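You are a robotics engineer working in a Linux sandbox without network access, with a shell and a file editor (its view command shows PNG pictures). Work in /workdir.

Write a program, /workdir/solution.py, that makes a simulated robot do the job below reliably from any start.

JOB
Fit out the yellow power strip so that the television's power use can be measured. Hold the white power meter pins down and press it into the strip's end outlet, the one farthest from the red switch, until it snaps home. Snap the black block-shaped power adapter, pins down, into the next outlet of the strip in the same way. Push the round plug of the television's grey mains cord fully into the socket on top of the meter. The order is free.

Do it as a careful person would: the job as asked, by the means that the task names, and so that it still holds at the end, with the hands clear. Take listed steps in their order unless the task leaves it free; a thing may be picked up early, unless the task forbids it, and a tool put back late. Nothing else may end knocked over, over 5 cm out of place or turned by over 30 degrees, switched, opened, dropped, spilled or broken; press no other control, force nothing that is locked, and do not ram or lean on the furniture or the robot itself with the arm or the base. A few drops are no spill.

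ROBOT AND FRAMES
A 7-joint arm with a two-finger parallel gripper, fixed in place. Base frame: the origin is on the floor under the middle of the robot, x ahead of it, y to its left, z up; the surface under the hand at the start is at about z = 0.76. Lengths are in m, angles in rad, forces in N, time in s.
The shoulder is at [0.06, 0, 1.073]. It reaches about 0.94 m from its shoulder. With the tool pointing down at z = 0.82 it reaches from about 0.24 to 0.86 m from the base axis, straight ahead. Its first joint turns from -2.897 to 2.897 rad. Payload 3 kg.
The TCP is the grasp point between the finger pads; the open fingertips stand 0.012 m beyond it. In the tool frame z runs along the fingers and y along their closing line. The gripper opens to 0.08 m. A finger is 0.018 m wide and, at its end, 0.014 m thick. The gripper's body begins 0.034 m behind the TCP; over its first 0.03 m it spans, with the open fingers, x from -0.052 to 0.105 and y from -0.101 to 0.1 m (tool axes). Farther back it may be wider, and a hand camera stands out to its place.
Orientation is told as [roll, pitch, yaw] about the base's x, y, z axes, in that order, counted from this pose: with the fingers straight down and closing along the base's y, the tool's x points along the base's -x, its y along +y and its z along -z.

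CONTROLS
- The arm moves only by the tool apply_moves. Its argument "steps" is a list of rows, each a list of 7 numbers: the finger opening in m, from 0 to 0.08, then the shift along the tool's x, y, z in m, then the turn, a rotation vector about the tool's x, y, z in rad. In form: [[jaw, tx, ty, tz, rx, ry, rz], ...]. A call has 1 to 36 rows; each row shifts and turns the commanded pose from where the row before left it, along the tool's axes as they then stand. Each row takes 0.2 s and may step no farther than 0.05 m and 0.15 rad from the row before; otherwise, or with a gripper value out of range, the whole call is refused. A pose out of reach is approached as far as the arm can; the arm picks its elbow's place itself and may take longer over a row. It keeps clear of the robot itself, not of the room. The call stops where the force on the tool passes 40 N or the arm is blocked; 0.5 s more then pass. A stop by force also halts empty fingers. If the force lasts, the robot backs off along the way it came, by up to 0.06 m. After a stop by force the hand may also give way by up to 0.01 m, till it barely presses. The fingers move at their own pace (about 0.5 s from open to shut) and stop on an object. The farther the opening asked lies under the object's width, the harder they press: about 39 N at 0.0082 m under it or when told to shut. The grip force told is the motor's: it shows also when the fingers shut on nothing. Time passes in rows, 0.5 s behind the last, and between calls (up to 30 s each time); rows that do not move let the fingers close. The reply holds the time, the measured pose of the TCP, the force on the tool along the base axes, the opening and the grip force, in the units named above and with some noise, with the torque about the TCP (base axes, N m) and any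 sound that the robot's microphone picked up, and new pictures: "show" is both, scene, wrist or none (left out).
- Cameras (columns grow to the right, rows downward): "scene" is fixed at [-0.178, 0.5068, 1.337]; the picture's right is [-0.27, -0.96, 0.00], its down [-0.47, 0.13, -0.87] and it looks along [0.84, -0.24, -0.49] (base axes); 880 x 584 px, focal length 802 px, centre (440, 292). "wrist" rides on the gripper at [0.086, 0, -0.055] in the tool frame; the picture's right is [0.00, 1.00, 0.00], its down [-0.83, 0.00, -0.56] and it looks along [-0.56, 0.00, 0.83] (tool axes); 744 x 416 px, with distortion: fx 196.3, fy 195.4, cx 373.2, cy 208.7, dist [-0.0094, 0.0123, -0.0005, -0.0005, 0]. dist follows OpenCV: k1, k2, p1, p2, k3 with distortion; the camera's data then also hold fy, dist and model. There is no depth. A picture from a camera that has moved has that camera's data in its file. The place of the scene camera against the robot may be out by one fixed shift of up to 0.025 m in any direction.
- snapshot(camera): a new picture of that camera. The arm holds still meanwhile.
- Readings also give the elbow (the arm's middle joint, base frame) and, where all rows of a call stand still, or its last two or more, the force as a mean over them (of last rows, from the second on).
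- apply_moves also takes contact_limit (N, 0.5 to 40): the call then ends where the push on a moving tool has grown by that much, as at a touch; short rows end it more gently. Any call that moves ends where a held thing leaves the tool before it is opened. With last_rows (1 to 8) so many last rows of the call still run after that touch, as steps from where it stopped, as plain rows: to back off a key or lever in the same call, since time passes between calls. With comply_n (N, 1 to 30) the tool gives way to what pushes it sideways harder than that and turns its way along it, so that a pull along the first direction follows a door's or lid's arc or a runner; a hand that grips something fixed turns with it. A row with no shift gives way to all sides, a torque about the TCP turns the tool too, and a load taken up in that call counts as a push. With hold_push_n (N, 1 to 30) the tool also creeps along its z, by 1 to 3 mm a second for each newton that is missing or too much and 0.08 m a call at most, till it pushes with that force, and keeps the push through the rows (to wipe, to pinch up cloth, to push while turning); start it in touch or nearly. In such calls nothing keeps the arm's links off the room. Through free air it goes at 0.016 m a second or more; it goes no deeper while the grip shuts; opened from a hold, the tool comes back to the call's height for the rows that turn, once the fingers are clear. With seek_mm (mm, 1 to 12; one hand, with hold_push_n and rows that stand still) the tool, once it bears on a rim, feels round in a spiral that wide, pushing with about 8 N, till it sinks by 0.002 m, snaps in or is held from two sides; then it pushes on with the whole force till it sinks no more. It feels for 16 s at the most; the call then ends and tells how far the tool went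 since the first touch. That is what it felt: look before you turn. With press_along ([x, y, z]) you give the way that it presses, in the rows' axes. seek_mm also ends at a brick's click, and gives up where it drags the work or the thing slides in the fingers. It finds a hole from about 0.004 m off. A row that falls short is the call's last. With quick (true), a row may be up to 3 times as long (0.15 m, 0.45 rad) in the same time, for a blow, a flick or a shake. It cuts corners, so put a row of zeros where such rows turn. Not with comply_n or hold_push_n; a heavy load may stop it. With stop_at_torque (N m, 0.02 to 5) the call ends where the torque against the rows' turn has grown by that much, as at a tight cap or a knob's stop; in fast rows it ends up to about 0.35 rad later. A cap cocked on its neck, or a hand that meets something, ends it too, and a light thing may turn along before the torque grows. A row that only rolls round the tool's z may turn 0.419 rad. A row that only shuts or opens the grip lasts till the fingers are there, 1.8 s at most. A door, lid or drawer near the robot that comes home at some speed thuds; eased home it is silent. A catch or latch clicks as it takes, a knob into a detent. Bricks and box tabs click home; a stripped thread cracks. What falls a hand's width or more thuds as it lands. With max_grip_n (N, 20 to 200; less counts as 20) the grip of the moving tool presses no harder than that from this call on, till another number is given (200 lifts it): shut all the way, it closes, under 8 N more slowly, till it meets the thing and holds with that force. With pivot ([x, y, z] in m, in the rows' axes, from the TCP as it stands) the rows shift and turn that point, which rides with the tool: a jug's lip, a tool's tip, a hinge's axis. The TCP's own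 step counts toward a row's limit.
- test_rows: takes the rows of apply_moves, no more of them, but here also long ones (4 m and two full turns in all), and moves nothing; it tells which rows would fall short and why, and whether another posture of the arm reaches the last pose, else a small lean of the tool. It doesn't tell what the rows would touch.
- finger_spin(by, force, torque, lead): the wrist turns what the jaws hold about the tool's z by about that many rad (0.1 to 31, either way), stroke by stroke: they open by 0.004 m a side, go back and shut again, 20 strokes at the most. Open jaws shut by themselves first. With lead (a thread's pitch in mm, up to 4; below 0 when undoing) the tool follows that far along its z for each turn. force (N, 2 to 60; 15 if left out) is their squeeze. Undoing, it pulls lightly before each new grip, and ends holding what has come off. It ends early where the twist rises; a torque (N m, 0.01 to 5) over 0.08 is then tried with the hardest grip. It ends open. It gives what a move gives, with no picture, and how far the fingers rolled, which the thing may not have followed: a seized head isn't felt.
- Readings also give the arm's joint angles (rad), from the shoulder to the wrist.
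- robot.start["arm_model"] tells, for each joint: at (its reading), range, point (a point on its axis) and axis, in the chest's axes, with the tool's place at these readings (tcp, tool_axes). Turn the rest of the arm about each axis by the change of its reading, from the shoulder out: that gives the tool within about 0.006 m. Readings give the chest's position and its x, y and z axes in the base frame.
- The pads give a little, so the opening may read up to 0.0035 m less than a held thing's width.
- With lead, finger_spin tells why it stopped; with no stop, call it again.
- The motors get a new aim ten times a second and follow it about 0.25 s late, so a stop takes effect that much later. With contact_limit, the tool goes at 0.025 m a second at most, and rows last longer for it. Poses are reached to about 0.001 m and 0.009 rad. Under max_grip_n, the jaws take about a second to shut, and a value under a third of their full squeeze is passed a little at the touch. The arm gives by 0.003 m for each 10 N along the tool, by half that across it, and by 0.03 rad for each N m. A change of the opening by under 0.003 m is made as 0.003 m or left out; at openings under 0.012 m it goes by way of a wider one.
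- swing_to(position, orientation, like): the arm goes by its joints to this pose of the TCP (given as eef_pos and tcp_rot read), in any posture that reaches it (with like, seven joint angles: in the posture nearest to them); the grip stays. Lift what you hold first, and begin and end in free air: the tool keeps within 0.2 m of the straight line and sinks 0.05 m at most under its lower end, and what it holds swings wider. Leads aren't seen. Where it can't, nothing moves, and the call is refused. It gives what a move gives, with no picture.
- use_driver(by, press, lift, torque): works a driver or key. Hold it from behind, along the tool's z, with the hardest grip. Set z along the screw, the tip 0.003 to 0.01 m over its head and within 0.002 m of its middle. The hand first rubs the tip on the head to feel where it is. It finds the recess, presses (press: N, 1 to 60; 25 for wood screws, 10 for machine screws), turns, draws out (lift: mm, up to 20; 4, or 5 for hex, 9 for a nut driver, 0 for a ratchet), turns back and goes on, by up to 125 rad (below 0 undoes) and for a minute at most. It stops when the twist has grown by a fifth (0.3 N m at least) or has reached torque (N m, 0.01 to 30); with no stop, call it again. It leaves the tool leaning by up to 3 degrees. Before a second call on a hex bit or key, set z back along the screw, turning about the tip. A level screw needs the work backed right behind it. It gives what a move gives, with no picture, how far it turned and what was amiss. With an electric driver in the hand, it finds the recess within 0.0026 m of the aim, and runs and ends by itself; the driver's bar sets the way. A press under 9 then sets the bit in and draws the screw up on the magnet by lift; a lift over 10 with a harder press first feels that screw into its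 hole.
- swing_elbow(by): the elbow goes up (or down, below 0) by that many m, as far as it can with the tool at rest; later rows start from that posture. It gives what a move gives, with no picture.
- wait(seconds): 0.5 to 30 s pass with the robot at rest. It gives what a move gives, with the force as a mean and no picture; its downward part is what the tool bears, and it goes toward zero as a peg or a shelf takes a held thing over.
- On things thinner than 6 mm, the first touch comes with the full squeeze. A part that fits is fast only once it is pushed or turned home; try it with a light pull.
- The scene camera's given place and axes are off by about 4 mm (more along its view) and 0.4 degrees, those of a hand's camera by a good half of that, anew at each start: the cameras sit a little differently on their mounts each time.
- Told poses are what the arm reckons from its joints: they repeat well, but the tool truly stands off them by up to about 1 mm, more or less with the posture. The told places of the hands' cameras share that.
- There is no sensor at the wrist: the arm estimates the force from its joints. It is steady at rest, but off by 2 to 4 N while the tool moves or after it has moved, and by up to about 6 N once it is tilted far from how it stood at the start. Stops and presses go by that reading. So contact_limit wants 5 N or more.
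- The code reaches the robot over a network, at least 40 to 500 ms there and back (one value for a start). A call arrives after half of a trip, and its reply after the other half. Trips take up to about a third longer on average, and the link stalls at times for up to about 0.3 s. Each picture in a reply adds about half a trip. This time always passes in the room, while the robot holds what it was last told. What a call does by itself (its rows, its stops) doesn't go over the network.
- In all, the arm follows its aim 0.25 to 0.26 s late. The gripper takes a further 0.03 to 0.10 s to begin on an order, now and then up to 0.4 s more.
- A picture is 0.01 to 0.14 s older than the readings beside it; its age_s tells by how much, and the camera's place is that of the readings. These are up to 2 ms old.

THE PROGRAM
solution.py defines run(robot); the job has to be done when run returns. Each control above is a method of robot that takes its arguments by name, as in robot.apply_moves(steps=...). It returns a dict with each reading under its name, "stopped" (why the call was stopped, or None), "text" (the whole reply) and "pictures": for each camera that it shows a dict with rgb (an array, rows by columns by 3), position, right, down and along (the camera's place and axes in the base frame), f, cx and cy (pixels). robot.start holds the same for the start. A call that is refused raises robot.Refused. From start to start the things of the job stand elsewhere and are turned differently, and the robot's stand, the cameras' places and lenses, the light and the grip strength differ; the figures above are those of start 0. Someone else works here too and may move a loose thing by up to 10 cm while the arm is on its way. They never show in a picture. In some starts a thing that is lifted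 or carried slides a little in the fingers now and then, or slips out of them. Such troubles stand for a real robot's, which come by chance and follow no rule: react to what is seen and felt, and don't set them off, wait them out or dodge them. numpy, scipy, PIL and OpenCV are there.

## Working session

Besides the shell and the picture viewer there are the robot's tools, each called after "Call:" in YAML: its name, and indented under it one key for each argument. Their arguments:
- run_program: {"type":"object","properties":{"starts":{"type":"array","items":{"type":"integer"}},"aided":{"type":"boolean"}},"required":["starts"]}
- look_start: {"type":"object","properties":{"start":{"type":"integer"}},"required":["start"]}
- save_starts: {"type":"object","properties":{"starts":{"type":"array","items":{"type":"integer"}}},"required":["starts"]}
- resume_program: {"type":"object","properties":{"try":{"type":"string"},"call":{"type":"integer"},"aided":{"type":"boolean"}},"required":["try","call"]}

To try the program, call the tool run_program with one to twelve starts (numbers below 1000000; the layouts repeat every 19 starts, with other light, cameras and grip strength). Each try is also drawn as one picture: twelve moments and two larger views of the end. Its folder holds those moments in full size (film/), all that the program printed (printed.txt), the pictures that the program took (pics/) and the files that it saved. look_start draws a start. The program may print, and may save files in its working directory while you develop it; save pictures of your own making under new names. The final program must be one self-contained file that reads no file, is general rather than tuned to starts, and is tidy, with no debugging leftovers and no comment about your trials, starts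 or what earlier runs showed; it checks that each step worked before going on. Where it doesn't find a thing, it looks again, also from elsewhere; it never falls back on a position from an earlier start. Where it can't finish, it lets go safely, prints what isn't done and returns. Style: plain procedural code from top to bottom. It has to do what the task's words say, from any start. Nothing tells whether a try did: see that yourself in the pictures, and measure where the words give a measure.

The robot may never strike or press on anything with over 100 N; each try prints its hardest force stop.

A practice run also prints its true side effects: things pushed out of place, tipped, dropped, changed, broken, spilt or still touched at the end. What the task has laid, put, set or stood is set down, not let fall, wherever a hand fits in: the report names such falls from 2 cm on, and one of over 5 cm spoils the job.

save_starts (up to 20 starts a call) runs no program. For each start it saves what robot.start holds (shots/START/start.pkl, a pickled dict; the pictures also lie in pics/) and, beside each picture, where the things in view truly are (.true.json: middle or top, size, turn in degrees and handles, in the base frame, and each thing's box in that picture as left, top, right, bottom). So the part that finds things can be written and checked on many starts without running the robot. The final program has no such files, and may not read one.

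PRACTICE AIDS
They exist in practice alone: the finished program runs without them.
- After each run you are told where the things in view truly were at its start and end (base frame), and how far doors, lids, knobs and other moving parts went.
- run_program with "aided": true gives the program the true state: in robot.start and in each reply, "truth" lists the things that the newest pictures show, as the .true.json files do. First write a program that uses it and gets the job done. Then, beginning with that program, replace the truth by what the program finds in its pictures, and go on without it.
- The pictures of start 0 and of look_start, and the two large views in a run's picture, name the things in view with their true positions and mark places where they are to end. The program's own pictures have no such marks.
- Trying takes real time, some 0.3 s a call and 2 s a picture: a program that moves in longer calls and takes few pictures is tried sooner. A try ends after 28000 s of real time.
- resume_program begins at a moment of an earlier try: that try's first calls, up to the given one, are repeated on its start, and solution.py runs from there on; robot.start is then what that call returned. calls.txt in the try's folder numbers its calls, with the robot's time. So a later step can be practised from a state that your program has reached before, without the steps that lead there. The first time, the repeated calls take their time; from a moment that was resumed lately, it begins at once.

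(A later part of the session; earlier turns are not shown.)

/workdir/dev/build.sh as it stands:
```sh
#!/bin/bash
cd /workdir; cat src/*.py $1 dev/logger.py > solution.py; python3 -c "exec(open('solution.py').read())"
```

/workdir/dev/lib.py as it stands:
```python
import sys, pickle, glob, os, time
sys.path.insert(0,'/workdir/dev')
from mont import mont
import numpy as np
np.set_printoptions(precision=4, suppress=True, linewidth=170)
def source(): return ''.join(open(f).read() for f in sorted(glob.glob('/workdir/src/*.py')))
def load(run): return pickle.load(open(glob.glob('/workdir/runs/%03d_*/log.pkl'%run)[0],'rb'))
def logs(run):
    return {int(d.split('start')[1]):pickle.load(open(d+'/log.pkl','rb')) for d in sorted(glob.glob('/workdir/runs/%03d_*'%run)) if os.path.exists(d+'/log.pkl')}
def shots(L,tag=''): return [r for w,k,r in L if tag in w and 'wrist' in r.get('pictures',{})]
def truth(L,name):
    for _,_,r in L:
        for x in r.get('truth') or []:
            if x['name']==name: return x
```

View /workdir/v/a.png

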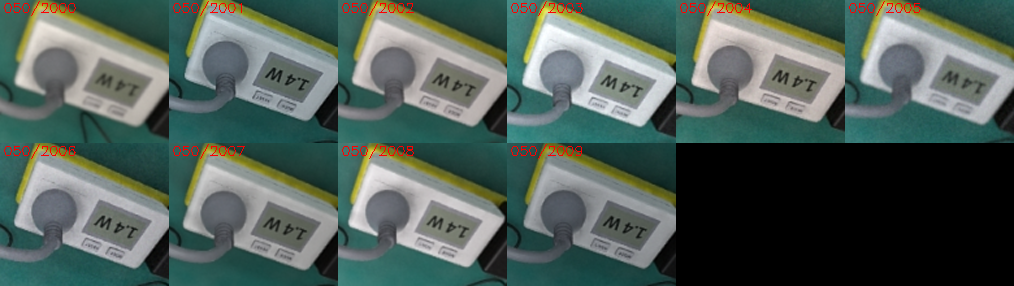

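View /workdir/runs/050_start2000/film.png

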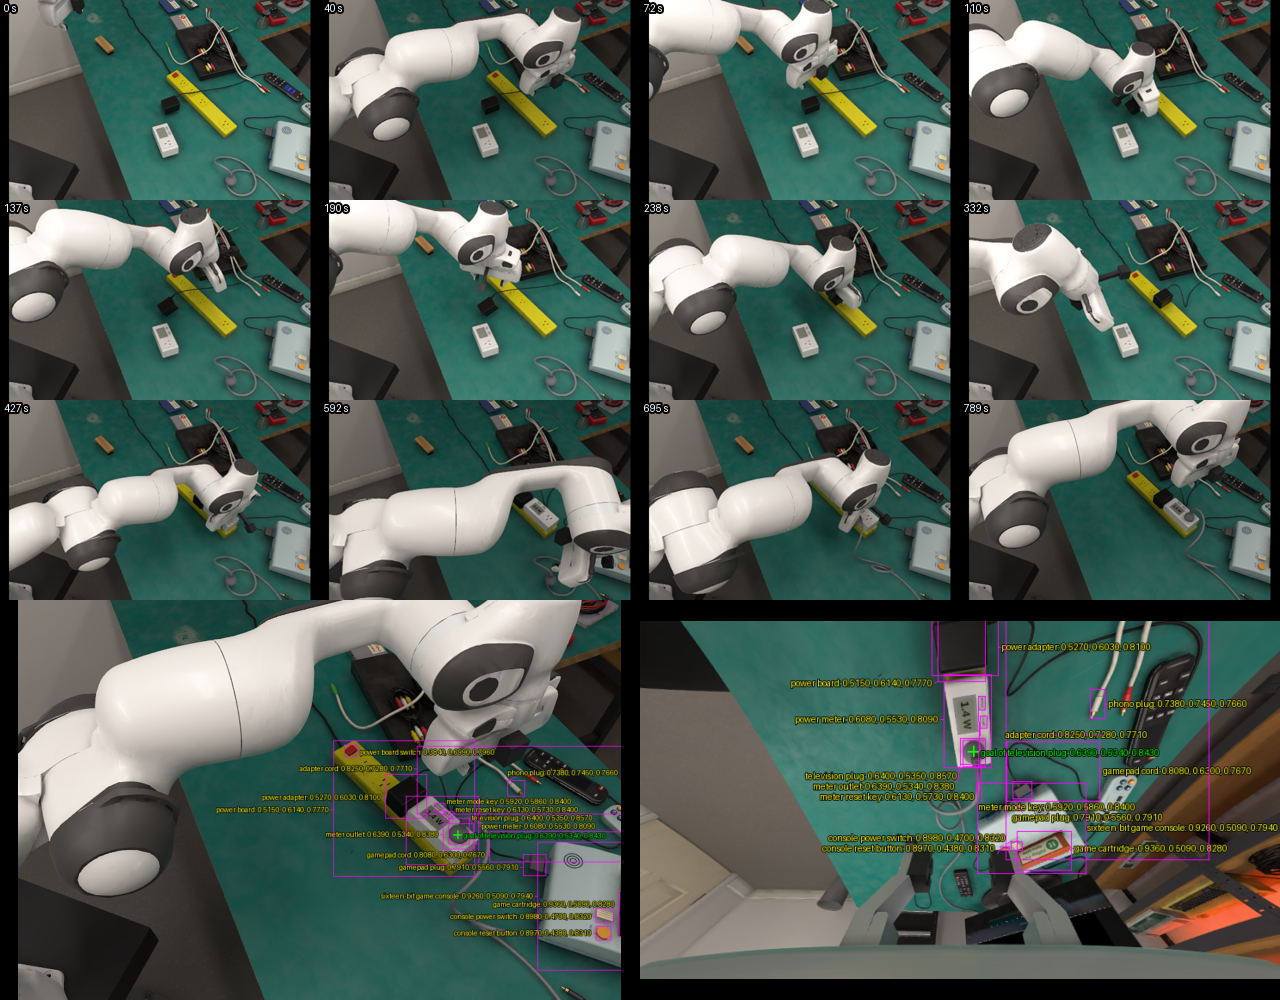

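Call:
run_program:
  starts: [2010,2011,2012,2013,2014,2015,2016,2017,2018]
  aided: false

```text
start 2010: the program ran to its end; ended at 718 s after 386 calls; force stops 0; side effects: none; picture: runs/051_start2010/film.png
truly, at the start (base frame, m): second board outlet middle [0.493, 0.499, 0.794], turned -33.0 degrees; right board outlet middle [0.6, 0.43, 0.794], turned -33.0 degrees; television plug middle [0.456, 0.128, 0.793], turned 58.0 degrees; meter outlet middle [0.427, 0.266, 0.82], turned -52.0 degrees; power adapter middle [0.379, 0.436, 0.791], turned -45.0 degrees; meter mode key middle [0.402, 0.329, 0.804], slid to -0.0 (shut 0.0, open 0.001); power board switch middle [0.347, 0.593, 0.796], turned to 12.0 degrees (shut -12.0, open 12.0); meter reset key middle [0.416, 0.311, 0.81], slid to -0.0 (shut 0.0, open 0.001); power meter middle [0.409, 0.288, 0.782], turned -52.0 degrees; power board middle [0.479, 0.509, 0.777], turned -33.0 degrees
truly, at the end (base frame, m): television plug middle [0.601, 0.424, 0.857], turned -35.0 degrees; meter outlet middle [0.601, 0.423, 0.838], turned -35.0 degrees; meter reset key middle [0.576, 0.464, 0.84], slid to -0.0 (shut 0.0, open 0.001); meter mode key middle [0.556, 0.478, 0.84], slid to -0.0 (shut 0.0, open 0.001); power meter middle [0.57, 0.444, 0.809], turned -35.0 degrees; power adapter middle [0.49, 0.495, 0.811], turned -34.0 degrees; gamepad plug middle [0.756, 0.451, 0.791], turned -91.0 degrees; power board middle [0.478, 0.506, 0.777], turned -34.0 degrees; console power switch middle [0.862, 0.364, 0.832], slid to 0.012 (shut 0.0, open 0.012); gamepad cord middle [0.772, 0.524, 0.767]; console reset button middle [0.862, 0.332, 0.831], slid to -0.0 (shut 0.0,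 open 0.003); phono plug middle [0.696, 0.634, 0.766], turned -41.0 degrees; game cartridge middle [0.901, 0.403, 0.828], turned -91.0 degrees; adapter cord middle [0.773, 0.627, 0.771]; sixteen-bit game console middle [0.891, 0.403, 0.794], turned -91.0 degrees; power board switch middle [0.348, 0.593, 0.796], turned to 12.0 degrees (shut -12.0, open 12.0)
truly, parts that move: meter mode key slides from 0 (shut) to 1 (open) mm: -0 at the start, -0 to -0 on the way, -0 at the end; power board switch turns from -12 (shut) to 12 (open) degrees: 12 at the start, 12 to 12 on the way, 12 at the end; meter reset key slides from 0 (shut) to 1 (open) mm: -0 at the start, -0 to -0 on the way, -0 at the end; console power switch slides from 0 (shut) to 12 (open) mm: 12 at the start, 12 to 12 on the way, 12 at the end; console reset button slides from 0 (shut) to 3 (open) mm: -0 at the start, -0 to -0 on the way, -0 at the end; universal remote mute key slides from 0 (shut) to 1 (open) mm: -0 at the start, -0 to -0 on the way, -0 at the end; television remote source key slides from 0 (shut) to 1 (open) mm: -0 at the start, -0 to -0 on the way, -0 at the end; television remote power key slides from 0 (shut) to 1 (open) mm: -0 at the start, -0 to -0 on the way, -0 at the end
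Starting afresh: the adapter has swung in the fingers.
While putting it back: the adapter has swung in the fingers.
The adapter is plugged in.
The power meter is plugged in.
The television plug is plugged in.

start 2011: the program ran to its end; ended at 770 s after 453 calls; force stops 0; side effects: none; picture: runs/051_start2011/film.png
truly, at the start (base frame, m): second board outlet middle [0.493, 0.499, 0.794], turned -33.0 degrees; right board outlet middle [0.6, 0.43, 0.794], turned -33.0 degrees; television plug middle [0.508, 0.326, 0.793], turned -162.0 degrees; meter outlet middle [0.435, 0.272, 0.82], turned -49.0 degrees; light pen plug middle [0.732, 0.097, 0.767], turned 45.0 degrees; power meter middle [0.417, 0.293, 0.782], turned -49.0 degrees; meter reset key middle [0.423, 0.316, 0.81], slid to -0.0 (shut 0.0, open 0.001); meter mode key middle [0.407, 0.334, 0.804], slid to -0.0 (shut 0.0, open 0.001)
truly, at the end (base frame, m): television plug middle [0.603, 0.428, 0.857], turned -33.0 degrees; meter outlet middle [0.602, 0.427, 0.838], turned -33.0 degrees; meter reset key middle [0.577, 0.467, 0.84], slid to -0.0 (shut 0.0, open 0.001); meter mode key middle [0.557, 0.48, 0.84], slid to -0.0 (shut 0.0, open 0.001); power meter middle [0.572, 0.447, 0.809], turned -33.0 degrees; power adapter middle [0.491, 0.496, 0.811], turned -33.0 degrees; gamepad plug middle [0.756, 0.451, 0.791], turned -91.0 degrees; power board middle [0.478, 0.508, 0.777], turned -33.0 degrees; console power switch middle [0.862, 0.364, 0.832], slid to 0.012 (shut 0.0, open 0.012); gamepad cord middle [0.772, 0.524, 0.767]; console reset button middle [0.862, 0.332, 0.831], slid to -0.0 (shut 0.0, open 0.003); game cartridge middle [0.901, 0.403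, 0.828], turned -91.0 degrees; sixteen-bit game console middle [0.891, 0.403, 0.794], turned -91.0 degrees; phono plug middle [0.718, 0.665, 0.765], turned -37.0 degrees; adapter cord middle [0.785, 0.632, 0.771]; phono plug middle [0.731, 0.679, 0.765], turned -27.0 degrees
truly, parts that move: meter reset key slides from 0 (shut) to 1 (open) mm: -0 at the start, -0 to -0 on the way, -0 at the end; meter mode key slides from 0 (shut) to 1 (open) mm: -0 at the start, -0 to -0 on the way, -0 at the end; console reset button slides from 0 (shut) to 3 (open) mm: -0 at the start, -0 to -0 on the way, -0 at the end; console power switch slides from 0 (shut) to 12 (open) mm: 12 at the start, 12 to 12 on the way, 12 at the end; television remote power key slides from 0 (shut) to 1 (open) mm: -0 at the start, -0 to -0 on the way, -0 at the end; power board switch turns from -12 (shut) to 12 (open) degrees: 12 at the start, 12 to 12 on the way, 12 at the end; universal remote mute key slides from 0 (shut) to 1 (open) mm: -0 at the start, -0 to -0 on the way, -0 at the end
Starting afresh: the hand met something on its way to the television plug.
The adapter is plugged in.
The power meter is plugged in.
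The television plug is plugged in.

start 2012: the program ran to its end; ended at 519 s after 280 calls; force stops 0; side effects: none; picture: runs/051_start2012/film.png
truly, at the start (base frame, m): second board outlet middle [0.493, 0.499, 0.794], turned -33.0 degrees; right board outlet middle [0.6, 0.43, 0.794], turned -33.0 degrees; television plug middle [0.508, 0.087, 0.789], turned -91.0 degrees; meter outlet middle [0.427, 0.266, 0.82], turned -52.0 degrees; meter reset key middle [0.416, 0.311, 0.81], slid to -0.0 (shut 0.0, open 0.001); power meter middle [0.409, 0.288, 0.782], turned -52.0 degrees; meter mode key middle [0.402, 0.329, 0.804], slid to -0.0 (shut 0.0, open 0.001); power adapter middle [0.379, 0.436, 0.791], turned -45.0 degrees; light pen plug middle [0.732, 0.097, 0.767], turned 45.0 degrees; power board middle [0.479, 0.509, 0.777], turned -33.0 degrees; gamepad plug middle [0.756, 0.451, 0.791], turned -91.0 degrees; console reset button middle [0.862, 0.332, 0.831], slid to -0.0 (shut 0.0, open 0.003); console power switch middle [0.862, 0.364, 0.832], slid to 0.012 (shut 0.0, open 0.012); phono plug middle [0.849, 0.242, 0.765], turned 164.0 degrees
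truly, at the end (base frame, m): television plug middle [0.604, 0.429, 0.858], turned -33.0 degrees; meter outlet middle [0.603, 0.428, 0.838], turned -33.0 degrees; meter reset key middle [0.578, 0.468, 0.84], slid to -0.0 (shut 0.0, open 0.001); meter mode key middle [0.557, 0.481, 0.84], slid to -0.0 (shut 0.0, open 0.001); power meter middle [0.573, 0.448, 0.809], turned -33.0 degrees; power adapter middle [0.492, 0.497, 0.811], turned -33.0 degrees; gamepad plug middle [0.756, 0.451, 0.791], turned -91.0 degrees; power board middle [0.479, 0.509, 0.777], turned -33.0 degrees; console power switch middle [0.862, 0.364, 0.832], slid to 0.012 (shut 0.0, open 0.012); gamepad cord middle [0.772, 0.524, 0.767]; console reset button middle [0.862, 0.332, 0.831], slid to -0.0 (shut 0.0, open 0.003); game cartridge middle [0.901, 0.403, 0.828], turned -91.0 degrees; sixteen-bit game console middle [0.891, 0.403, 0.794], turned -91.0 degrees; phono plug middle [0.718, 0.665, 0.765], turned -37.0 degrees; adapter cord middle [0.785, 0.632, 0.771]; phono plug middle [0.731, 0.679, 0.765], turned -27.0 degrees
truly, parts that move: meter reset key slides from 0 (shut) to 1 (open) mm: -0 at the start, -0 to -0 on the way, -0 at the end; meter mode key slides from 0 (shut) to 1 (open) mm: -0 at the start, -0 to -0 on the way, -0 at the end; console reset button slides from 0 (shut) to 3 (open) mm: -0 at the start, -0 to -0 on the way, -0 at the end; console power switch slides from 0 (shut) to 12 (open) mm: 12 at the start, 12 to 12 on the way, 12 at the end; power board switch turns from -12 (shut) to 12 (open) degrees: 12 at the start, 12 to 12 on the way, 12 at the end; television remote power key slides from 0 (shut) to 1 (open) mm: -0 at the start, -0 to -0 on the way, -0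 at the end
The adapter is plugged in.
The power meter is plugged in.
The television plug is plugged in.

start 2013: the program ran to its end; ended at 605 s after 309 calls; force stops 0; side effects: none; picture: runs/051_start2013/film.png
truly, at the start (base frame, m): second board outlet middle [0.493, 0.641, 0.794], turned -33.0 degrees; right board outlet middle [0.6, 0.571, 0.794], turned -33.0 degrees; television plug middle [0.548, 0.289, 0.793], turned 141.0 degrees; meter outlet middle [0.427, 0.407, 0.82], turned -52.0 degrees; meter reset key middle [0.416, 0.452, 0.81], slid to -0.0 (shut 0.0, open 0.001); meter mode key middle [0.402, 0.47, 0.804], slid to -0.0 (shut 0.0, open 0.001); power meter middle [0.409, 0.429, 0.782], turned -52.0 degrees; power adapter middle [0.379, 0.577, 0.791], turned -45.0 degrees
truly, at the end (base frame, m): television plug middle [0.604, 0.571, 0.857], turned -33.0 degrees; meter outlet middle [0.603, 0.57, 0.838], turned -33.0 degrees; meter reset key middle [0.578, 0.61, 0.84], slid to -0.0 (shut 0.0, open 0.001); meter mode key middle [0.558, 0.623, 0.84], slid to -0.0 (shut 0.0, open 0.001); power meter middle [0.573, 0.59, 0.809], turned -33.0 degrees; power adapter middle [0.492, 0.638, 0.811], turned -33.0 degrees; power board middle [0.479, 0.65, 0.777], turned -33.0 degrees; gamepad plug middle [0.756, 0.592, 0.791], turned -91.0 degrees; console power switch middle [0.862, 0.505, 0.832], slid to 0.012 (shut 0.0, open 0.012); gamepad cord middle [0.772, 0.665, 0.767]; console reset button middle [0.862, 0.473, 0.831], slid to -0.0 (shut 0.0, open 0.003); game cartridge middle [0.901, 0.544, 0.828], turned -91.0 degrees; sixteen-bit game console middle [0.891, 0.544, 0.794], turned -91.0 degrees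; phono plug middle [0.719, 0.806, 0.765], turned -37.0 degrees; adapter cord middle [0.785, 0.773, 0.771]; phono plug middle [0.731, 0.821, 0.765], turned -27.0 degrees
truly, parts that move: meter reset key slides from 0 (shut) to 1 (open) mm: -0 at the start, -0 to -0 on the way, -0 at the end; meter mode key slides from 0 (shut) to 1 (open) mm: -0 at the start, -0 to -0 on the way, -0 at the end; power board switch turns from -12 (shut) to 12 (open) degrees: 12 at the start, 12 to 12 on the way, 12 at the end; console power switch slides from 0 (shut) to 12 (open) mm: 12 at the start, 12 to 12 on the way, 12 at the end; console reset button slides from 0 (shut) to 3 (open) mm: -0 at the start, -0 to -0 on the way, -0 at the end; universal remote mute key slides from 0 (shut) to 1 (open) mm: -0 at the start, -0 to -0 on the way, -0 at the end; television remote power key slides from 0 (shut) to 1 (open) mm: -0 at the start, -0 to -0 on the way, -0 at the end; television remote one key slides from 0 (shut) to 1 (open) mm: -0 at the start, -0 to -0 on the way, -0 at the end
The adapter is plugged in.
The power meter is plugged in.
The television plug is plugged in.

start 2014: the program ran to its end; ended at 515 s after 280 calls; force stops 0; side effects: none; picture: runs/051_start2014/film.png
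truly, at the start (base frame, m): second board outlet middle [0.493, 0.57, 0.794], turned -33.0 degrees; right board outlet middle [0.6, 0.5, 0.794], turned -33.0 degrees; television plug middle [0.625, 0.359, 0.783], turned 152.0 degrees; meter outlet middle [0.427, 0.337, 0.82], turned -52.0 degrees; meter mode key middle [0.402, 0.4, 0.804], slid to -0.0 (shut 0.0, open 0.001); meter reset key middle [0.416, 0.382, 0.81], slid to -0.0 (shut 0.0, open 0.001); power adapter middle [0.379, 0.506, 0.791], turned -45.0 degrees; power meter middle [0.409, 0.359, 0.782], turned -52.0 degrees
truly, at the end (base frame, m): television plug middle [0.604, 0.497, 0.857], turned -33.0 degrees; meter outlet middle [0.603, 0.496, 0.838], turned -33.0 degrees; meter reset key middle [0.578, 0.536, 0.84], slid to -0.0 (shut 0.0, open 0.001); meter mode key middle [0.557, 0.549, 0.84], slid to -0.0 (shut 0.0, open 0.001); power meter middle [0.572, 0.516, 0.809], turned -33.0 degrees; power adapter middle [0.492, 0.565, 0.811], turned -33.0 degrees; gamepad plug middle [0.756, 0.521, 0.791], turned -91.0 degrees; power board middle [0.479, 0.577, 0.777], turned -33.0 degrees; console power switch middle [0.862, 0.435, 0.832], slid to 0.012 (shut 0.0, open 0.012); gamepad cord middle [0.772, 0.595, 0.767]; console reset button middle [0.862, 0.403, 0.831], slid to -0.0 (shut 0.0, open 0.003); game cartridge middle [0.901, 0.474, 0.828], turned -91.0 degrees; sixteen-bit game console middle [0.891, 0.474, 0.794], turned -91.0 degrees; phono plug middle [0.718, 0.736, 0.765], turned -37.0 degrees; adapter cord middle [0.785, 0.702, 0.771]; power board switch middle [0.348, 0.662, 0.796], turned to 12.0 degrees (shut -12.0, open 12.0)
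truly, parts that move: meter mode key slides from 0 (shut) to 1 (open) mm: -0 at the start, -0 to -0 on the way, -0 at the end; meter reset key slides from 0 (shut) to 1 (open) mm: -0 at the start, -0 to -0 on the way, -0 at the end; power board switch turns from -12 (shut) to 12 (open) degrees: 12 at the start, 12 to 12 on the way, 12 at the end; console power switch slides from 0 (shut) to 12 (open) mm: 12 at the start, 12 to 12 on the way, 12 at the end; console reset button slides from 0 (shut) to 3 (open) mm: -0 at the start, -0 to -0 on the way, -0 at the end
The adapter is plugged in.
The power meter is plugged in.
The television plug is plugged in.

start 2015: the program ran to its end; ended at 520 s after 269 calls; force stops 0; side effects: none; picture: runs/051_start2015/film.png
truly, at the start (base frame, m): second board outlet middle [0.493, 0.57, 0.794], turned -33.0 degrees; right board outlet middle [0.6, 0.5, 0.794], turned -33.0 degrees; television plug middle [0.587, 0.216, 0.786], turned -72.0 degrees; meter outlet middle [0.427, 0.337, 0.82], turned -52.0 degrees; meter reset key middle [0.416, 0.382, 0.81], slid to -0.0 (shut 0.0, open 0.001); meter mode key middle [0.402, 0.4, 0.804], slid to -0.0 (shut 0.0, open 0.001); power meter middle [0.409, 0.359, 0.782], turned -52.0 degrees; power adapter middle [0.379, 0.506, 0.791], turned -45.0 degrees
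truly, at the end (base frame, m): television plug middle [0.605, 0.499, 0.857], turned -33.0 degrees; meter outlet middle [0.604, 0.498, 0.838], turned -33.0 degrees; meter reset key middle [0.578, 0.538, 0.84], slid to -0.0 (shut 0.0, open 0.001); meter mode key middle [0.558, 0.551, 0.84], slid to -0.0 (shut 0.0, open 0.001); power meter middle [0.573, 0.518, 0.809], turned -33.0 degrees; power adapter middle [0.492, 0.567, 0.811], turned -33.0 degrees; gamepad plug middle [0.756, 0.521, 0.791], turned -91.0 degrees; power board middle [0.479, 0.579, 0.777], turned -33.0 degrees; console power switch middle [0.862, 0.435, 0.832], slid to 0.012 (shut 0.0, open 0.012); gamepad cord middle [0.772, 0.595, 0.767]; game cartridge middle [0.901, 0.474, 0.828], turned -91.0 degrees; sixteen-bit game console middle [0.891, 0.474, 0.794], turned -91.0 degrees; phono plug middle [0.718, 0.736, 0.765], turned -37.0 degrees; adapter cord middle [0.785, 0.702, 0.771]; power board switch middle [0.348, 0.663, 0.796], turned to 12.0 degrees (shut -12.0, open 12.0); phono plug middle [0.731, 0.75, 0.765], turned -27.0 degrees
truly, parts that move: meter reset key slides from 0 (shut) to 1 (open) mm: -0 at the start, -0 to -0 on the way, -0 at the end; meter mode key slides from 0 (shut) to 1 (open) mm: -0 at the start, -0 to -0 on the way, -0 at the end; power board switch turns from -12 (shut) to 12 (open) degrees: 12 at the start, 12 to 12 on the way, 12 at the end; universal remote mute key slides from 0 (shut) to 1 (open) mm: -0 at the start, -0 to -0 on the way, -0 at the end; console power switch slides from 0 (shut) to 12 (open) mm: 12 at the start, 12 to 12 on the way, 12 at the end; console reset button slides from 0 (shut) to 3 (open) mm: -0 at the start, -0 to -0 on the way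, -0 at the end; television remote power key slides from 0 (shut) to 1 (open) mm: -0 at the start, -0 to -0 on the way, -0 at the end; television remote source key slides from 0 (shut) to 1 (open) mm: -0 at the start, -0 to -0 on the way, -0 at the end
The adapter is plugged in.
The power meter is plugged in.
The television plug is plugged in.

start 2016: the program ran to its end; ended at 586 s after 307 calls; force stops 0; side effects: none; picture: runs/051_start2016/film.png
truly, at the start (base frame, m): second board outlet middle [0.564, 0.57, 0.794], turned -33.0 degrees; right board outlet middle [0.671, 0.5, 0.794], turned -33.0 degrees; television plug middle [0.629, 0.297, 0.793], turned -51.0 degrees; meter outlet middle [0.498, 0.336, 0.82], turned -52.0 degrees; power meter middle [0.48, 0.359, 0.782], turned -52.0 degrees; meter reset key middle [0.487, 0.381, 0.81], slid to -0.0 (shut 0.0, open 0.001); meter mode key middle [0.473, 0.4, 0.804], slid to -0.0 (shut 0.0, open 0.001)
truly, at the end (base frame, m): television plug middle [0.674, 0.497, 0.857], turned -33.0 degrees; meter outlet middle [0.674, 0.497, 0.838], turned -33.0 degrees; meter reset key middle [0.648, 0.537, 0.84], slid to -0.0 (shut 0.0, open 0.001); meter mode key middle [0.628, 0.55, 0.84], slid to -0.0 (shut 0.0, open 0.001); power meter middle [0.643, 0.517, 0.809], turned -33.0 degrees; power adapter middle [0.562, 0.566, 0.811], turned -33.0 degrees; power board middle [0.55, 0.578, 0.777], turned -33.0 degrees; gamepad plug middle [0.826, 0.521, 0.791], turned -91.0 degrees; console power switch middle [0.933, 0.434, 0.832], slid to 0.012 (shut 0.0, open 0.012); gamepad cord middle [0.843, 0.595, 0.767]; console reset button middle [0.932, 0.402, 0.831], slid to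 -0.0 (shut 0.0, open 0.003); game cartridge middle [0.972, 0.474, 0.828], turned -91.0 degrees; power board switch middle [0.419, 0.663, 0.796], turned to 12.0 degrees (shut -12.0, open 12.0); sixteen-bit game console middle [0.962, 0.474, 0.794], turned -91.0 degrees; phono plug middle [0.789, 0.736, 0.765], turned -37.0 degrees; adapter cord middle [0.856, 0.702, 0.771]
truly, parts that move: meter reset key slides from 0 (shut) to 1 (open) mm: -0 at the start, -0 to -0 on the way, -0 at the end; meter mode key slides from 0 (shut) to 1 (open) mm: -0 at the start, -0 to -0 on the way, -0 at the end; power board switch turns from -12 (shut) to 12 (open) degrees: 12 at the start, 12 to 12 on the way, 12 at the end; console power switch slides from 0 (shut) to 12 (open) mm: 12 at the start, 12 to 12 on the way, 12 at the end; console reset button slides from 0 (shut) to 3 (open) mm: -0 at the start, -0 to -0 on the way, -0 at the end; television remote power key slides from 0 (shut) to 1 (open) mm: -0 at the start, -0 to -0 on the way, -0 at the end
The adapter is plugged in.
The power meter is plugged in.
The television plug is plugged in.

start 2017: the program ran to its end; ended at 4817 s after 2224 calls; force stops 0; side effects: none; picture: runs/051_start2017/film.png
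truly, at the start (base frame, m): second board outlet middle [0.493, 0.57, 0.794], turned -33.0 degrees; right board outlet middle [0.6, 0.5, 0.794], turned -33.0 degrees; television plug middle [0.774, 0.25, 0.793], turned 108.0 degrees; meter outlet middle [0.427, 0.337, 0.82], turned -52.0 degrees; power adapter middle [0.379, 0.506, 0.791], turned -45.0 degrees; meter mode key middle [0.402, 0.4, 0.804], slid to -0.0 (shut 0.0, open 0.001); meter reset key middle [0.416, 0.382, 0.81], slid to -0.0 (shut 0.0, open 0.001); power board switch middle [0.347, 0.664, 0.796], turned to 12.0 degrees (shut -12.0, open 12.0); power meter middle [0.409, 0.359, 0.782], turned -52.0 degrees; power board middle [0.478, 0.579, 0.777], turned -33.0 degrees
truly, at the end (base frame, m): television plug middle [0.621, 0.509, 0.856], turned -99.0 degrees; meter outlet middle [0.604, 0.498, 0.838], turned -33.0 degrees; dust brush middle [-0.036, 0.742, 0.778], turned -31.0 degrees; phono plug middle [0.24, 0.867, 0.765], turned 127.0 degrees; power board cord middle [-0.021, 1.028, 0.767]; power board switch middle [0.349, 0.663, 0.796], turned to 12.0 degrees (shut -12.0, open 12.0)
truly, parts that move: meter mode key slides from 0 (shut) to 1 (open) mm: -0 at the start, -0 to -0 on the way, -0 at the end; meter reset key slides from 0 (shut) to 1 (open) mm: -0 at the start, -0 to -0 on the way, -0 at the end; power board switch turns from -12 (shut) to 12 (open) degrees: 12 at the start, 12 to 12 on the way, 12 at the end; console power switch slides from 0 (shut) to 12 (open) mm: 12 at the start, 12 to 12 on the way, 12 at the end; console reset button slides from 0 (shut) to 3 (open) mm: -0 at the start, -0 to -0 on the way, -0 at the end; television remote power key slides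 from 0 (shut) to 1 (open) mm: -0 at the start, -0 to -0 on the way, -0 at the end; television remote source key slides from 0 (shut) to 1 (open) mm: -0 at the start, -0 to -0 on the way, -0 at the end; television remote one key slides from 0 (shut) to 1 (open) mm: -0 at the start, -0 to -0 on the way, -0 at the end
Starting afresh: the pins of the television plug do not find the slots.
Starting afresh: the hand met something on its way to the television plug.
Starting afresh: the hand met something on its way to the television plug.
Starting afresh: the television plug is no longer where it was.
Starting afresh: the television plug is not between the fingers.
Starting afresh: the television plug is not between the fingers.
Starting afresh: the television plug was not found.
Starting afresh: the television plug was not found.
Starting afresh: the television plug was not found.
Starting afresh: the television plug was not found.
Starting afresh: the television plug was not found.
Starting afresh: the television plug was not found.
Starting afresh: the television plug was not found.
Starting afresh: the television plug was not found.
Starting afresh: the television plug was not found.
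The adapter is plugged in.
The power meter is plugged in.
The television plug is NOT plugged in.

start 2018: the program ran to its end; ended at 528 s after 316 calls; force stops 0; side effects: none; picture: runs/051_start2018/film.png
truly, at the start (base frame, m): second board outlet middle [0.564, 0.57, 0.794], turned -33.0 degrees; right board outlet middle [0.671, 0.5, 0.794], turned -33.0 degrees; television plug middle [0.636, 0.24, 0.784], turned -172.0 degrees; meter outlet middle [0.498, 0.336, 0.82], turned -52.0 degrees; meter mode key middle [0.473, 0.4, 0.804], slid to -0.0 (shut 0.0, open 0.001); power adapter middle [0.45, 0.506, 0.791], turned -45.0 degrees; meter reset key middle [0.487, 0.381, 0.81], slid to -0.0 (shut 0.0, open 0.001); power meter middle [0.48, 0.359, 0.782], turned -52.0 degrees; power board switch middle [0.418, 0.664, 0.796], turned to 12.0 degrees (shut -12.0, open 12.0); power board middle [0.549, 0.579, 0.777], turned -33.0 degrees
truly, at the end (base frame, m): television plug middle [0.674, 0.497, 0.857], turned -33.0 degrees; meter outlet middle [0.674, 0.497, 0.838], turned -32.0 degrees; meter reset key middle [0.648, 0.537, 0.84], slid to -0.0 (shut 0.0, open 0.001); meter mode key middle [0.627, 0.549, 0.84], slid to -0.0 (shut 0.0, open 0.001); power meter middle [0.643, 0.517, 0.809], turned -32.0 degrees; power adapter middle [0.562, 0.566, 0.811], turned -33.0 degrees; power board middle [0.55, 0.578, 0.777], turned -33.0 degrees; gamepad plug middle [0.826, 0.521, 0.791], turned -91.0 degrees; console power switch middle [0.933, 0.434, 0.832], slid to 0.012 (shut 0.0, open 0.012); gamepad cord middle [0.843, 0.595, 0.767]; console reset button middle [0.932, 0.402, 0.831], slid to -0.0 (shut 0.0, open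 0.003); game cartridge middle [0.972, 0.474, 0.828], turned -91.0 degrees; power board switch middle [0.419, 0.663, 0.796], turned to 12.0 degrees (shut -12.0, open 12.0); sixteen-bit game console middle [0.962, 0.474, 0.794], turned -91.0 degrees; phono plug middle [0.789, 0.736, 0.765], turned -37.0 degrees; adapter cord middle [0.856, 0.702, 0.77]
truly, parts that move: meter mode key slides from 0 (shut) to 1 (open) mm: -0 at the start, -0 to -0 on the way, -0 at the end; meter reset key slides from 0 (shut) to 1 (open) mm: -0 at the start, -0 to -0 on the way, -0 at the end; power board switch turns from -12 (shut) to 12 (open) degrees: 12 at the start, 12 to 12 on the way, 12 at the end; console power switch slides from 0 (shut) to 12 (open) mm: 12 at the start, 12 to 12 on the way, 12 at the end; console reset button slides from 0 (shut) to 3 (open) mm: -0 at the start, -0 to -0 on the way, -0 at the end; television remote source key slides from 0 (shut) to 1 (open) mm: -0 at the start, -0 to -0 on the way, -0 at the end; television remote power key slides from 0 (shut) to 1 (open) mm: -0 at the start, -0 to -0 on the way, -0 at the end; television remote two key slides from 0 (shut) to 1 (open) mm: -0 at the start, -0 to -0 on the way, -0 at the end
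Starting afresh: the power meter is not between the fingers.
The adapter is plugged in.
The power meter is plugged in.
The television plug is plugged in.
```

View /workdir/runs/051_start2017/film.png

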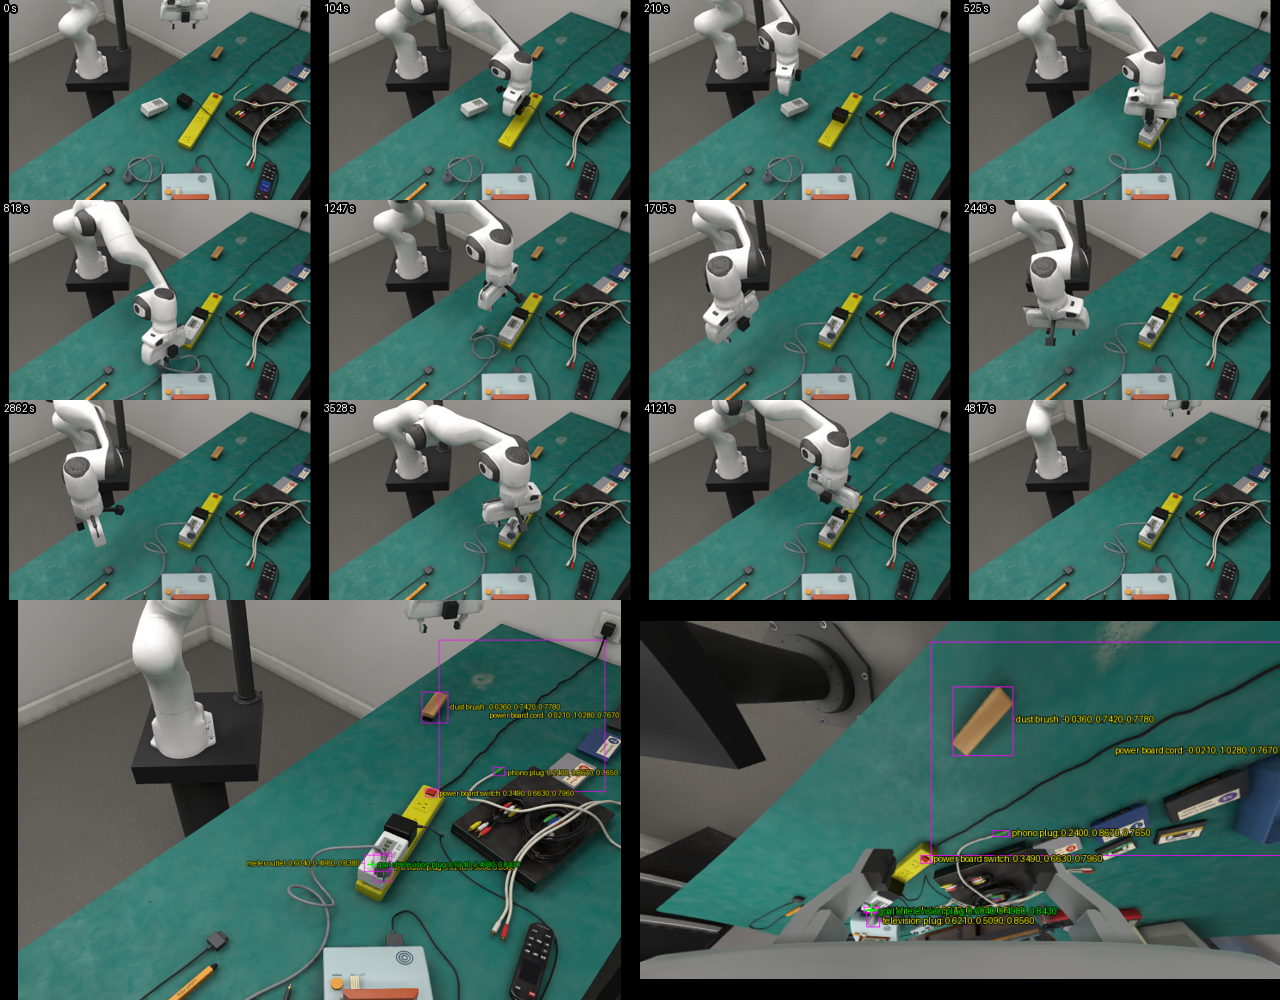

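```bash
cd /workdir; ls runs/051_start2017 ; ls runs/051_start2017/pics | wc -l; sed -n 200,330p runs/051_start2017/calls.txt | cut -c1-110 | awk 'NR%3==0'; cat dev/wr.py
```

```text
calls.txt
film
film.png
pics
printed.txt
solution.py
1154
202 381.0 s swing_to
205 386.2 s apply_moves
208 395.2 s apply_moves
211 398.7 s apply_moves
214 405.7 s apply_moves
217 409.7 s apply_moves
220 417.5 s apply_moves
223 421.6 s apply_moves
226 433.0 s apply_moves
229 437.0 s apply_moves
232 449.6 s apply_moves
235 454.9 s apply_moves
238 460.2 s apply_moves
241 466.7 s apply_moves
244 477.4 s apply_moves
247 486.1 s apply_moves
250 495.0 s apply_moves
253 499.0 s apply_moves
256 504.3 s apply_moves
259 508.0 s apply_moves
262 527.4 s apply_moves
265 531.5 s apply_moves
268 535.1 s apply_moves
271 539.3 s apply_moves
274 559.2 s apply_moves
277 562.1 s apply_moves
280 566.1 s apply_moves
283 571.2 s apply_moves
286 574.8 s apply_moves
289 594.1 s apply_moves
292 598.1 s apply_moves
295 601.7 s apply_moves
298 606.2 s apply_moves
301 626.3 s apply_moves
304 629.4 s apply_moves
307 633.7 s apply_moves
310 638.4 s apply_moves
313 642.1 s apply_moves
316 661.3 s apply_moves
319 665.3 s apply_moves
322 668.9 s apply_moves
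325 675.1 s apply_moves
328 694.3 s apply_moves
# wr.py run start cols scale idx... : wrist pictures by log index
from lib import *
import cv2
L=logs(int(sys.argv[1]))[int(sys.argv[2])]; ims=[]
for i in sys.argv[5:]:
    i=int(i)
    while 'wrist' not in L[i][2].get('pictures',{}): i+=1
    im=cv2.resize(L[i][2]['pictures']['wrist']['rgb'][...,::-1],None,fx=float(sys.argv[4]),fy=float(sys.argv[4]),interpolation=cv2.INTER_AREA); cv2.putText(im,str(i),(3,14),0,.5,(0,0,255)); ims.append(im)
mont(ims,int(sys.argv[3]),'/workdir/v/'+os.environ.get('O','a')+'.png')
```

```bash
cd /workdir; ls runs/051_start2017/pics | grep png | sed -n 95,150p | tr '\n' ' '; cat dev/mont.py; cat dev/logger.py; ls dev
```

```text
1253_wrist.png 1256_wrist.png 1259_wrist.png 1263_wrist.png 1267_wrist.png 126_wrist.png 1271_wrist.png 1275_wrist.png 1279_wrist.png 1282_wrist.png 1285_wrist.png 1289_wrist.png 1294_wrist.png 1298_wrist.png 1302_wrist.png 1306_wrist.png 1311_wrist.png 1315_wrist.png 1319_wrist.png 131_wrist.png 1323_wrist.png 1327_wrist.png 1331_wrist.png 1335_wrist.png 1339_wrist.png 1342_wrist.png 1345_wrist.png 1349_wrist.png 1353_wrist.png 1358_wrist.png 135_wrist.png 1362_wrist.png 1366_wrist.png 1369_wrist.png 1372_wrist.png 1376_wrist.png 1380_wrist.png 1383_wrist.png 1386_wrist.png 138_wrist.png 1390_wrist.png 1394_wrist.png 1398_wrist.png 1402_wrist.png 1406_wrist.png 1409_wrist.png 1412_wrist.png 1416_wrist.png 1420_wrist.png 1425_wrist.png 1429_wrist.png 142_wrist.png 1433_wrist.png 1436_wrist.png 1439_wrist.png 1443_wrist.png import sys, cv2, numpy as np
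def mont(ims, cols, out):
    h=max(i.shape[0] for i in ims); w=max(i.shape[1] for i in ims)
    ims=[cv2.copyMakeBorder(i,0,h-i.shape[0],0,w-i.shape[1],0) for i in ims]
    while len(ims)%cols: ims.append(ims[0]*0)
    cv2.imwrite(out, np.vstack([np.hstack(ims[j:j+cols]) for j in range(0,len(ims),cols)]))
if __name__=='__main__':
    # out cols scale crop(x0,y0,x1,y1 or -) files
    out,cols,sc,crop=sys.argv[1:5]; ims=[]
    for f in sys.argv[5:]:
        im=cv2.imread(f)
        if crop!='-':
            x0,y0,x1,y1=map(int,crop.split(',')); im=im[y0:y1,x0:x1]
        im=cv2.resize(im,None,fx=float(sc),fy=float(sc),interpolation=cv2.INTER_CUBIC if float(sc)>1 else cv2.INTER_AREA)
        cv2.putText(im,f.split('/')[-1][:-4],(3,14),0,.5,(0,0,255),1); ims.append(im)
    mont(ims,int(cols),out)

# ---- development harness
import pickle as _pickle, time as _time, traceback as _tb
class _Log:
    def __init__(s, robot):
        s.r=robot; s.start=robot.start; s.Refused=robot.Refused; s.log=[('start',{},robot.start)]
    def __getattr__(s,name):
        f=getattr(s.r,name)
        def call(**kw):
            if len(s.log)>globals().get("_CAP",1100): raise SystemError('dev cap')
            r=f(**kw); who='<'.join(x.name for x in _tb.extract_stack()[-2:-8:-1] if x.name not in('send','rest','run','_run','<module>','<lambda>'))
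            s.log.append((who,kw,r))
            if 'eef_pos' in r:
                opts={k:v for k,v in kw.items() if k not in('steps','position','orientation','like','press_along')}
                _calls.write('%d %s %s n%d | t%.0f p%s r%s F%s op%s q%s %s %s\n'%(len(s.log)-1,who,opts,len(kw.get('steps',[])),r['time_s'],r['eef_pos'],np.round(np.degrees(r['tcp_rot']),1),r['force'],r['opening'],np.round(r['joint angles'],2),r['stopped'] or '',r.get('heard','')))
                _calls.flush()
            return r
        return call
def _truth(name):
    for _,_,r in state.robot.log[::-1]:
        for x in r.get('truth') or []:
            if x['name']==name: return x
import builtins as _b
def print(*a):
    _calls.write('   ## '+' '.join(map(str,a))+'\n'); _calls.flush()
def _spy(name):
    f=globals()[name]
    def g(*a,**k):
        r=f(*a,**k); t=_truth('television plug'); l=state.load
        if t and (name=='find_twist' or l and l.thing is PLUG):
            p=r if name=='find_twist' else hand()@l.held
            print('  truth plug: dyaw %.0f tilt %s/%.0f d'%(wrap(heading(p[:3,0])-t['yaw']),t.get('tilt'),tilt_of(p)),np.round((place(p,[0,0,.017])-t['centre'])*1e3))
        return r
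    globals()[name]=g
_spy('find_twist'); _spy('measure_held')
_mh=measure_held
def measure_held(view):
    w,k,r=state.robot.log[-1]; l=state.load
    state.robot.log[-1]=('held '+w,dict(k,before=l.held.copy(),mount=state.mount.copy(),thing=l.thing.name,width=l.way.width),r)
    return _mh(view)
_run=run
def run(robot):
    global _calls
    np.set_printoptions(precision=4,suppress=True,linewidth=170)
    _calls=open('moves.txt','w'); L=_Log(robot)
    try: _run(L)
    except Exception:
        print(_tb.format_exc()); _b.print('CRASH',_tb.format_exc()[-300:])
    finally: _pickle.dump(L.log,open('log.pkl','wb'))
_is=inspect_strip
def inspect_strip(pose):
    p=_is(pose); old=state.places.get(STRIP.name)
    if p is None or old is None or gap(p,old)[0]>0.003: print('STRIP',p is not None and (np.round(p[:2,3],3),round(heading(p[:3,0]),1)))
    return p
base0.py
build.sh
cam0.py
d1.py
d2.py
d3.py
d4.py
d5.py
d6.py
d7.py
d8.py
d9.py
e1.py
e2.py
e3.py
e4.py
e5.py
e6.py
e7.py
e8.py
ed.py
ends.py
final.sh
kin0.py
lib.py
logger.py
mkres.py
mont.py
mv.sh
pr.sh
q.sh
replay.py
res.py
res2.py
s.sh
t1.py
t10.py
t11.py
t12.py
t13.py
t14.py
t15.py
t16.py
t2.py
t20.py
t21.py
t22.py
t23.py
t24.py
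t25.py
t26.py
t27.py
t28.py
t29.py
t3.py
t30.py
t31.py
t32.py
t33.py
t34.py
t35.py
t36.py
t37.py
t38.py
t39.py
t4.py
t40.py
t41.py
t42.py
t43.py
t44.py
t45.py
t46.py
t47.py
t5.py
t50.py
t51.py
t52.py
t53.py
t54.py
t55.py
t56.py
t57.py
t58.py
t59.py
t6.py
t60.py
t7.py
t8.py
t9.py
wr.py
```

```bash
cd /workdir/runs/051_start2017/pics; F=$(ls *_wrist.png | sort -n | awk -F_ '$1>=222 && $1<=275'); echo $F; python3 /workdir/dev/mont.py /workdir/v/a.png 5 0.75 210,110,540,370 $F; cat /workdir/dev/mkres.py /workdir/dev/res.py | head -50
```

```text
223_wrist.png 227_wrist.png 231_wrist.png 236_wrist.png 239_wrist.png 241_wrist.png 243_wrist.png 248_wrist.png 254_wrist.png 261_wrist.png 267_wrist.png 274_wrist.png
# mkres.py run start call : dev script that resumes the plug step with the calibration of that try
from lib import *
run,s=int(sys.argv[1]),int(sys.argv[2])
L=pickle.load(open('/workdir/runs/%03d_start%d/log.pkl'%(run,s),'rb'))
m=[k['mount'] for w,k,r in L if 'mount' in k][0]
T=[x for w,k,r in L[:int(sys.argv[3])] for x in r.get('truth') or [] if x['name']=='power board'][-1]
import re
a=np.radians(T['yaw']); c=np.array(T['centre'][:2])+0.145*np.array([np.cos(a),np.sin(a)])
open('/workdir/dev/res.py','w').write('''
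def run(robot):
    global _CAP; _CAP=%s
    S=dict(robot.start); S.setdefault('arm_model',%r)
    robot.start=S
    begin(robot); state.mount=np.array(%r); state.table=0.7605; state.calibrated=True
    state.home=[ADAPTER,METER]; note(STRIP,shift(%f,%f,0.7955)@turn('z',%f))
    %s
    plug_in(PLUG); print('DONE',len(state.home))
'''%(sys.argv[4] if len(sys.argv)>4 else 200,L[0][2]['arm_model'],m.tolist(),c[0],c[1],T['yaw'],sys.argv[5] if len(sys.argv)>5 else ''))

def run(robot):
    global _CAP; _CAP=200
    S=dict(robot.start); S.setdefault('arm_model',{'at': [1.24878, -0.33912, 0.01012, 2.29301, 0.00349, 1.18735, 1.25646], 'range': [[-2.86234, 2.86234], [-1.72788, 1.72788], [-2.86234, 2.86234], [0.10472, 3.03687], [-2.86234, 2.86234], [-0.57596, 3.12414], [-3.64774, 2.07694]], 'point': [[0.06, 0.0, 0.0], [0.06, 0.0, 0.0], [0.0267, -0.0997, 0.298], [0.0506, -0.0256, 0.3254], [0.1698, 0.3425, 0.2584], [0.1698, 0.3425, 0.2584], [0.197, 0.4263, 0.1515]], 'axis': [[0.0, 0.0, 1.0], [-0.9486, 0.3166, 0.0], [-0.1053, -0.3155, 0.9431], [-0.9515, 0.3075, -0.0034], [0.2864, 0.8822, -0.3738], [-0.9511, 0.3088, -0.0001], [0.0002, 0.0003, -1.0]], 'slides': [False, False, False, False, False, False, False], 'tcp': [0.197, 0.4263, 0.0515], 'tool_axes': [[-1.0, -0.0005, -0.0002], [-0.0005, 1.0, 0.0003], [0.0002, 0.0003, -1.0]]})
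    robot.start=S
    begin(robot); state.mount=np.array([[0.9999906196483554, 0.0004233007984721031, -0.004310618486055594, 0.0023273249930914255], [-0.0004207669088555583, 0.9999997381848985, 0.0005887149929393803, -0.0011998273638108435], [0.00431086656099716, -0.0005868957049701048, 0.9999905359466783, -0.0032257056527886987], [0.0, 0.0, 0.0, 1.0]]); state.table=0.7605; state.calibrated=True
    state.home=[ADAPTER,METER]; note(STRIP,shift(0.596210,0.419917,0.7955)@turn('z',-34.000000))
    
    state.task=PLUG.name; sock=state.places[STRIP.name]@PLUG.seat; state.jaw=SHUT; note(PLUG,sock); t=hand(); way=grip(tool_at(NECK,lean_and_yaw(t)[1]-heading(sock[:3,0])),NECK_WIDTH); state.load=SimpleNamespace(thing=PLUG,held=inv(way.tool),way=way,taken=sock,yaw=0); print(press_home(sock)); let_go(); check_seated(PLUG); print('DONE',len(state.home))
```

View /workdir/v/a.png

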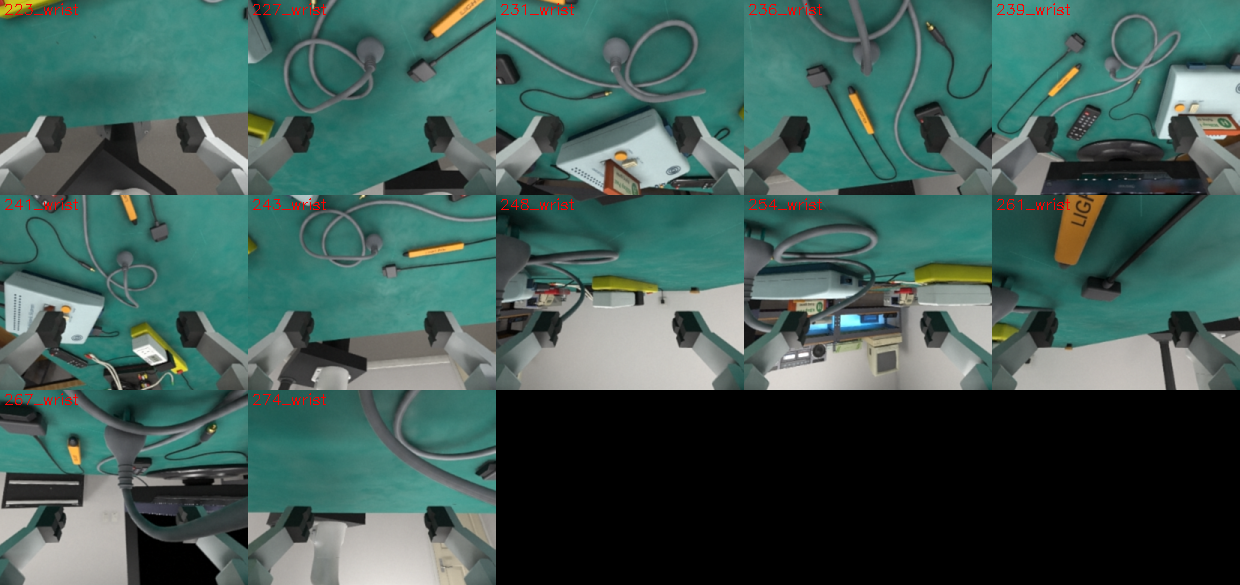

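```bash
cd /workdir/runs/051_start2017/pics; F=$(ls *_wrist.png | sort -n | awk -F_ '$1>=275 && $1<=470'); echo $F | wc -w;  F=$(echo $F | tr ' ' '\n' | head -32); python3 /workdir/dev/mont.py /workdir/v/a.png 8 0.8 275,170,475,380 $F
```

```text
36
```

View /workdir/v/a.png

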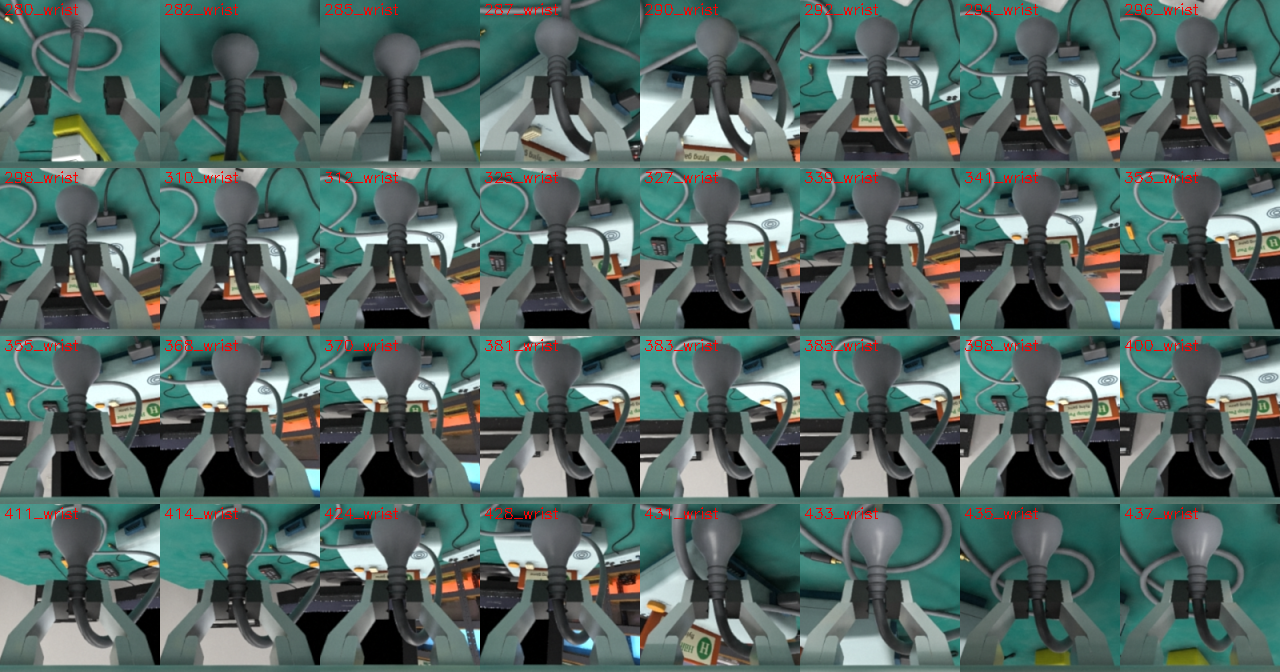

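```bash
cd /workdir; sed -i 's/get("_CAP",1100)/get("_CAP",760)/' dev/logger.py; dev/build.sh
```

```text
(no output)
```

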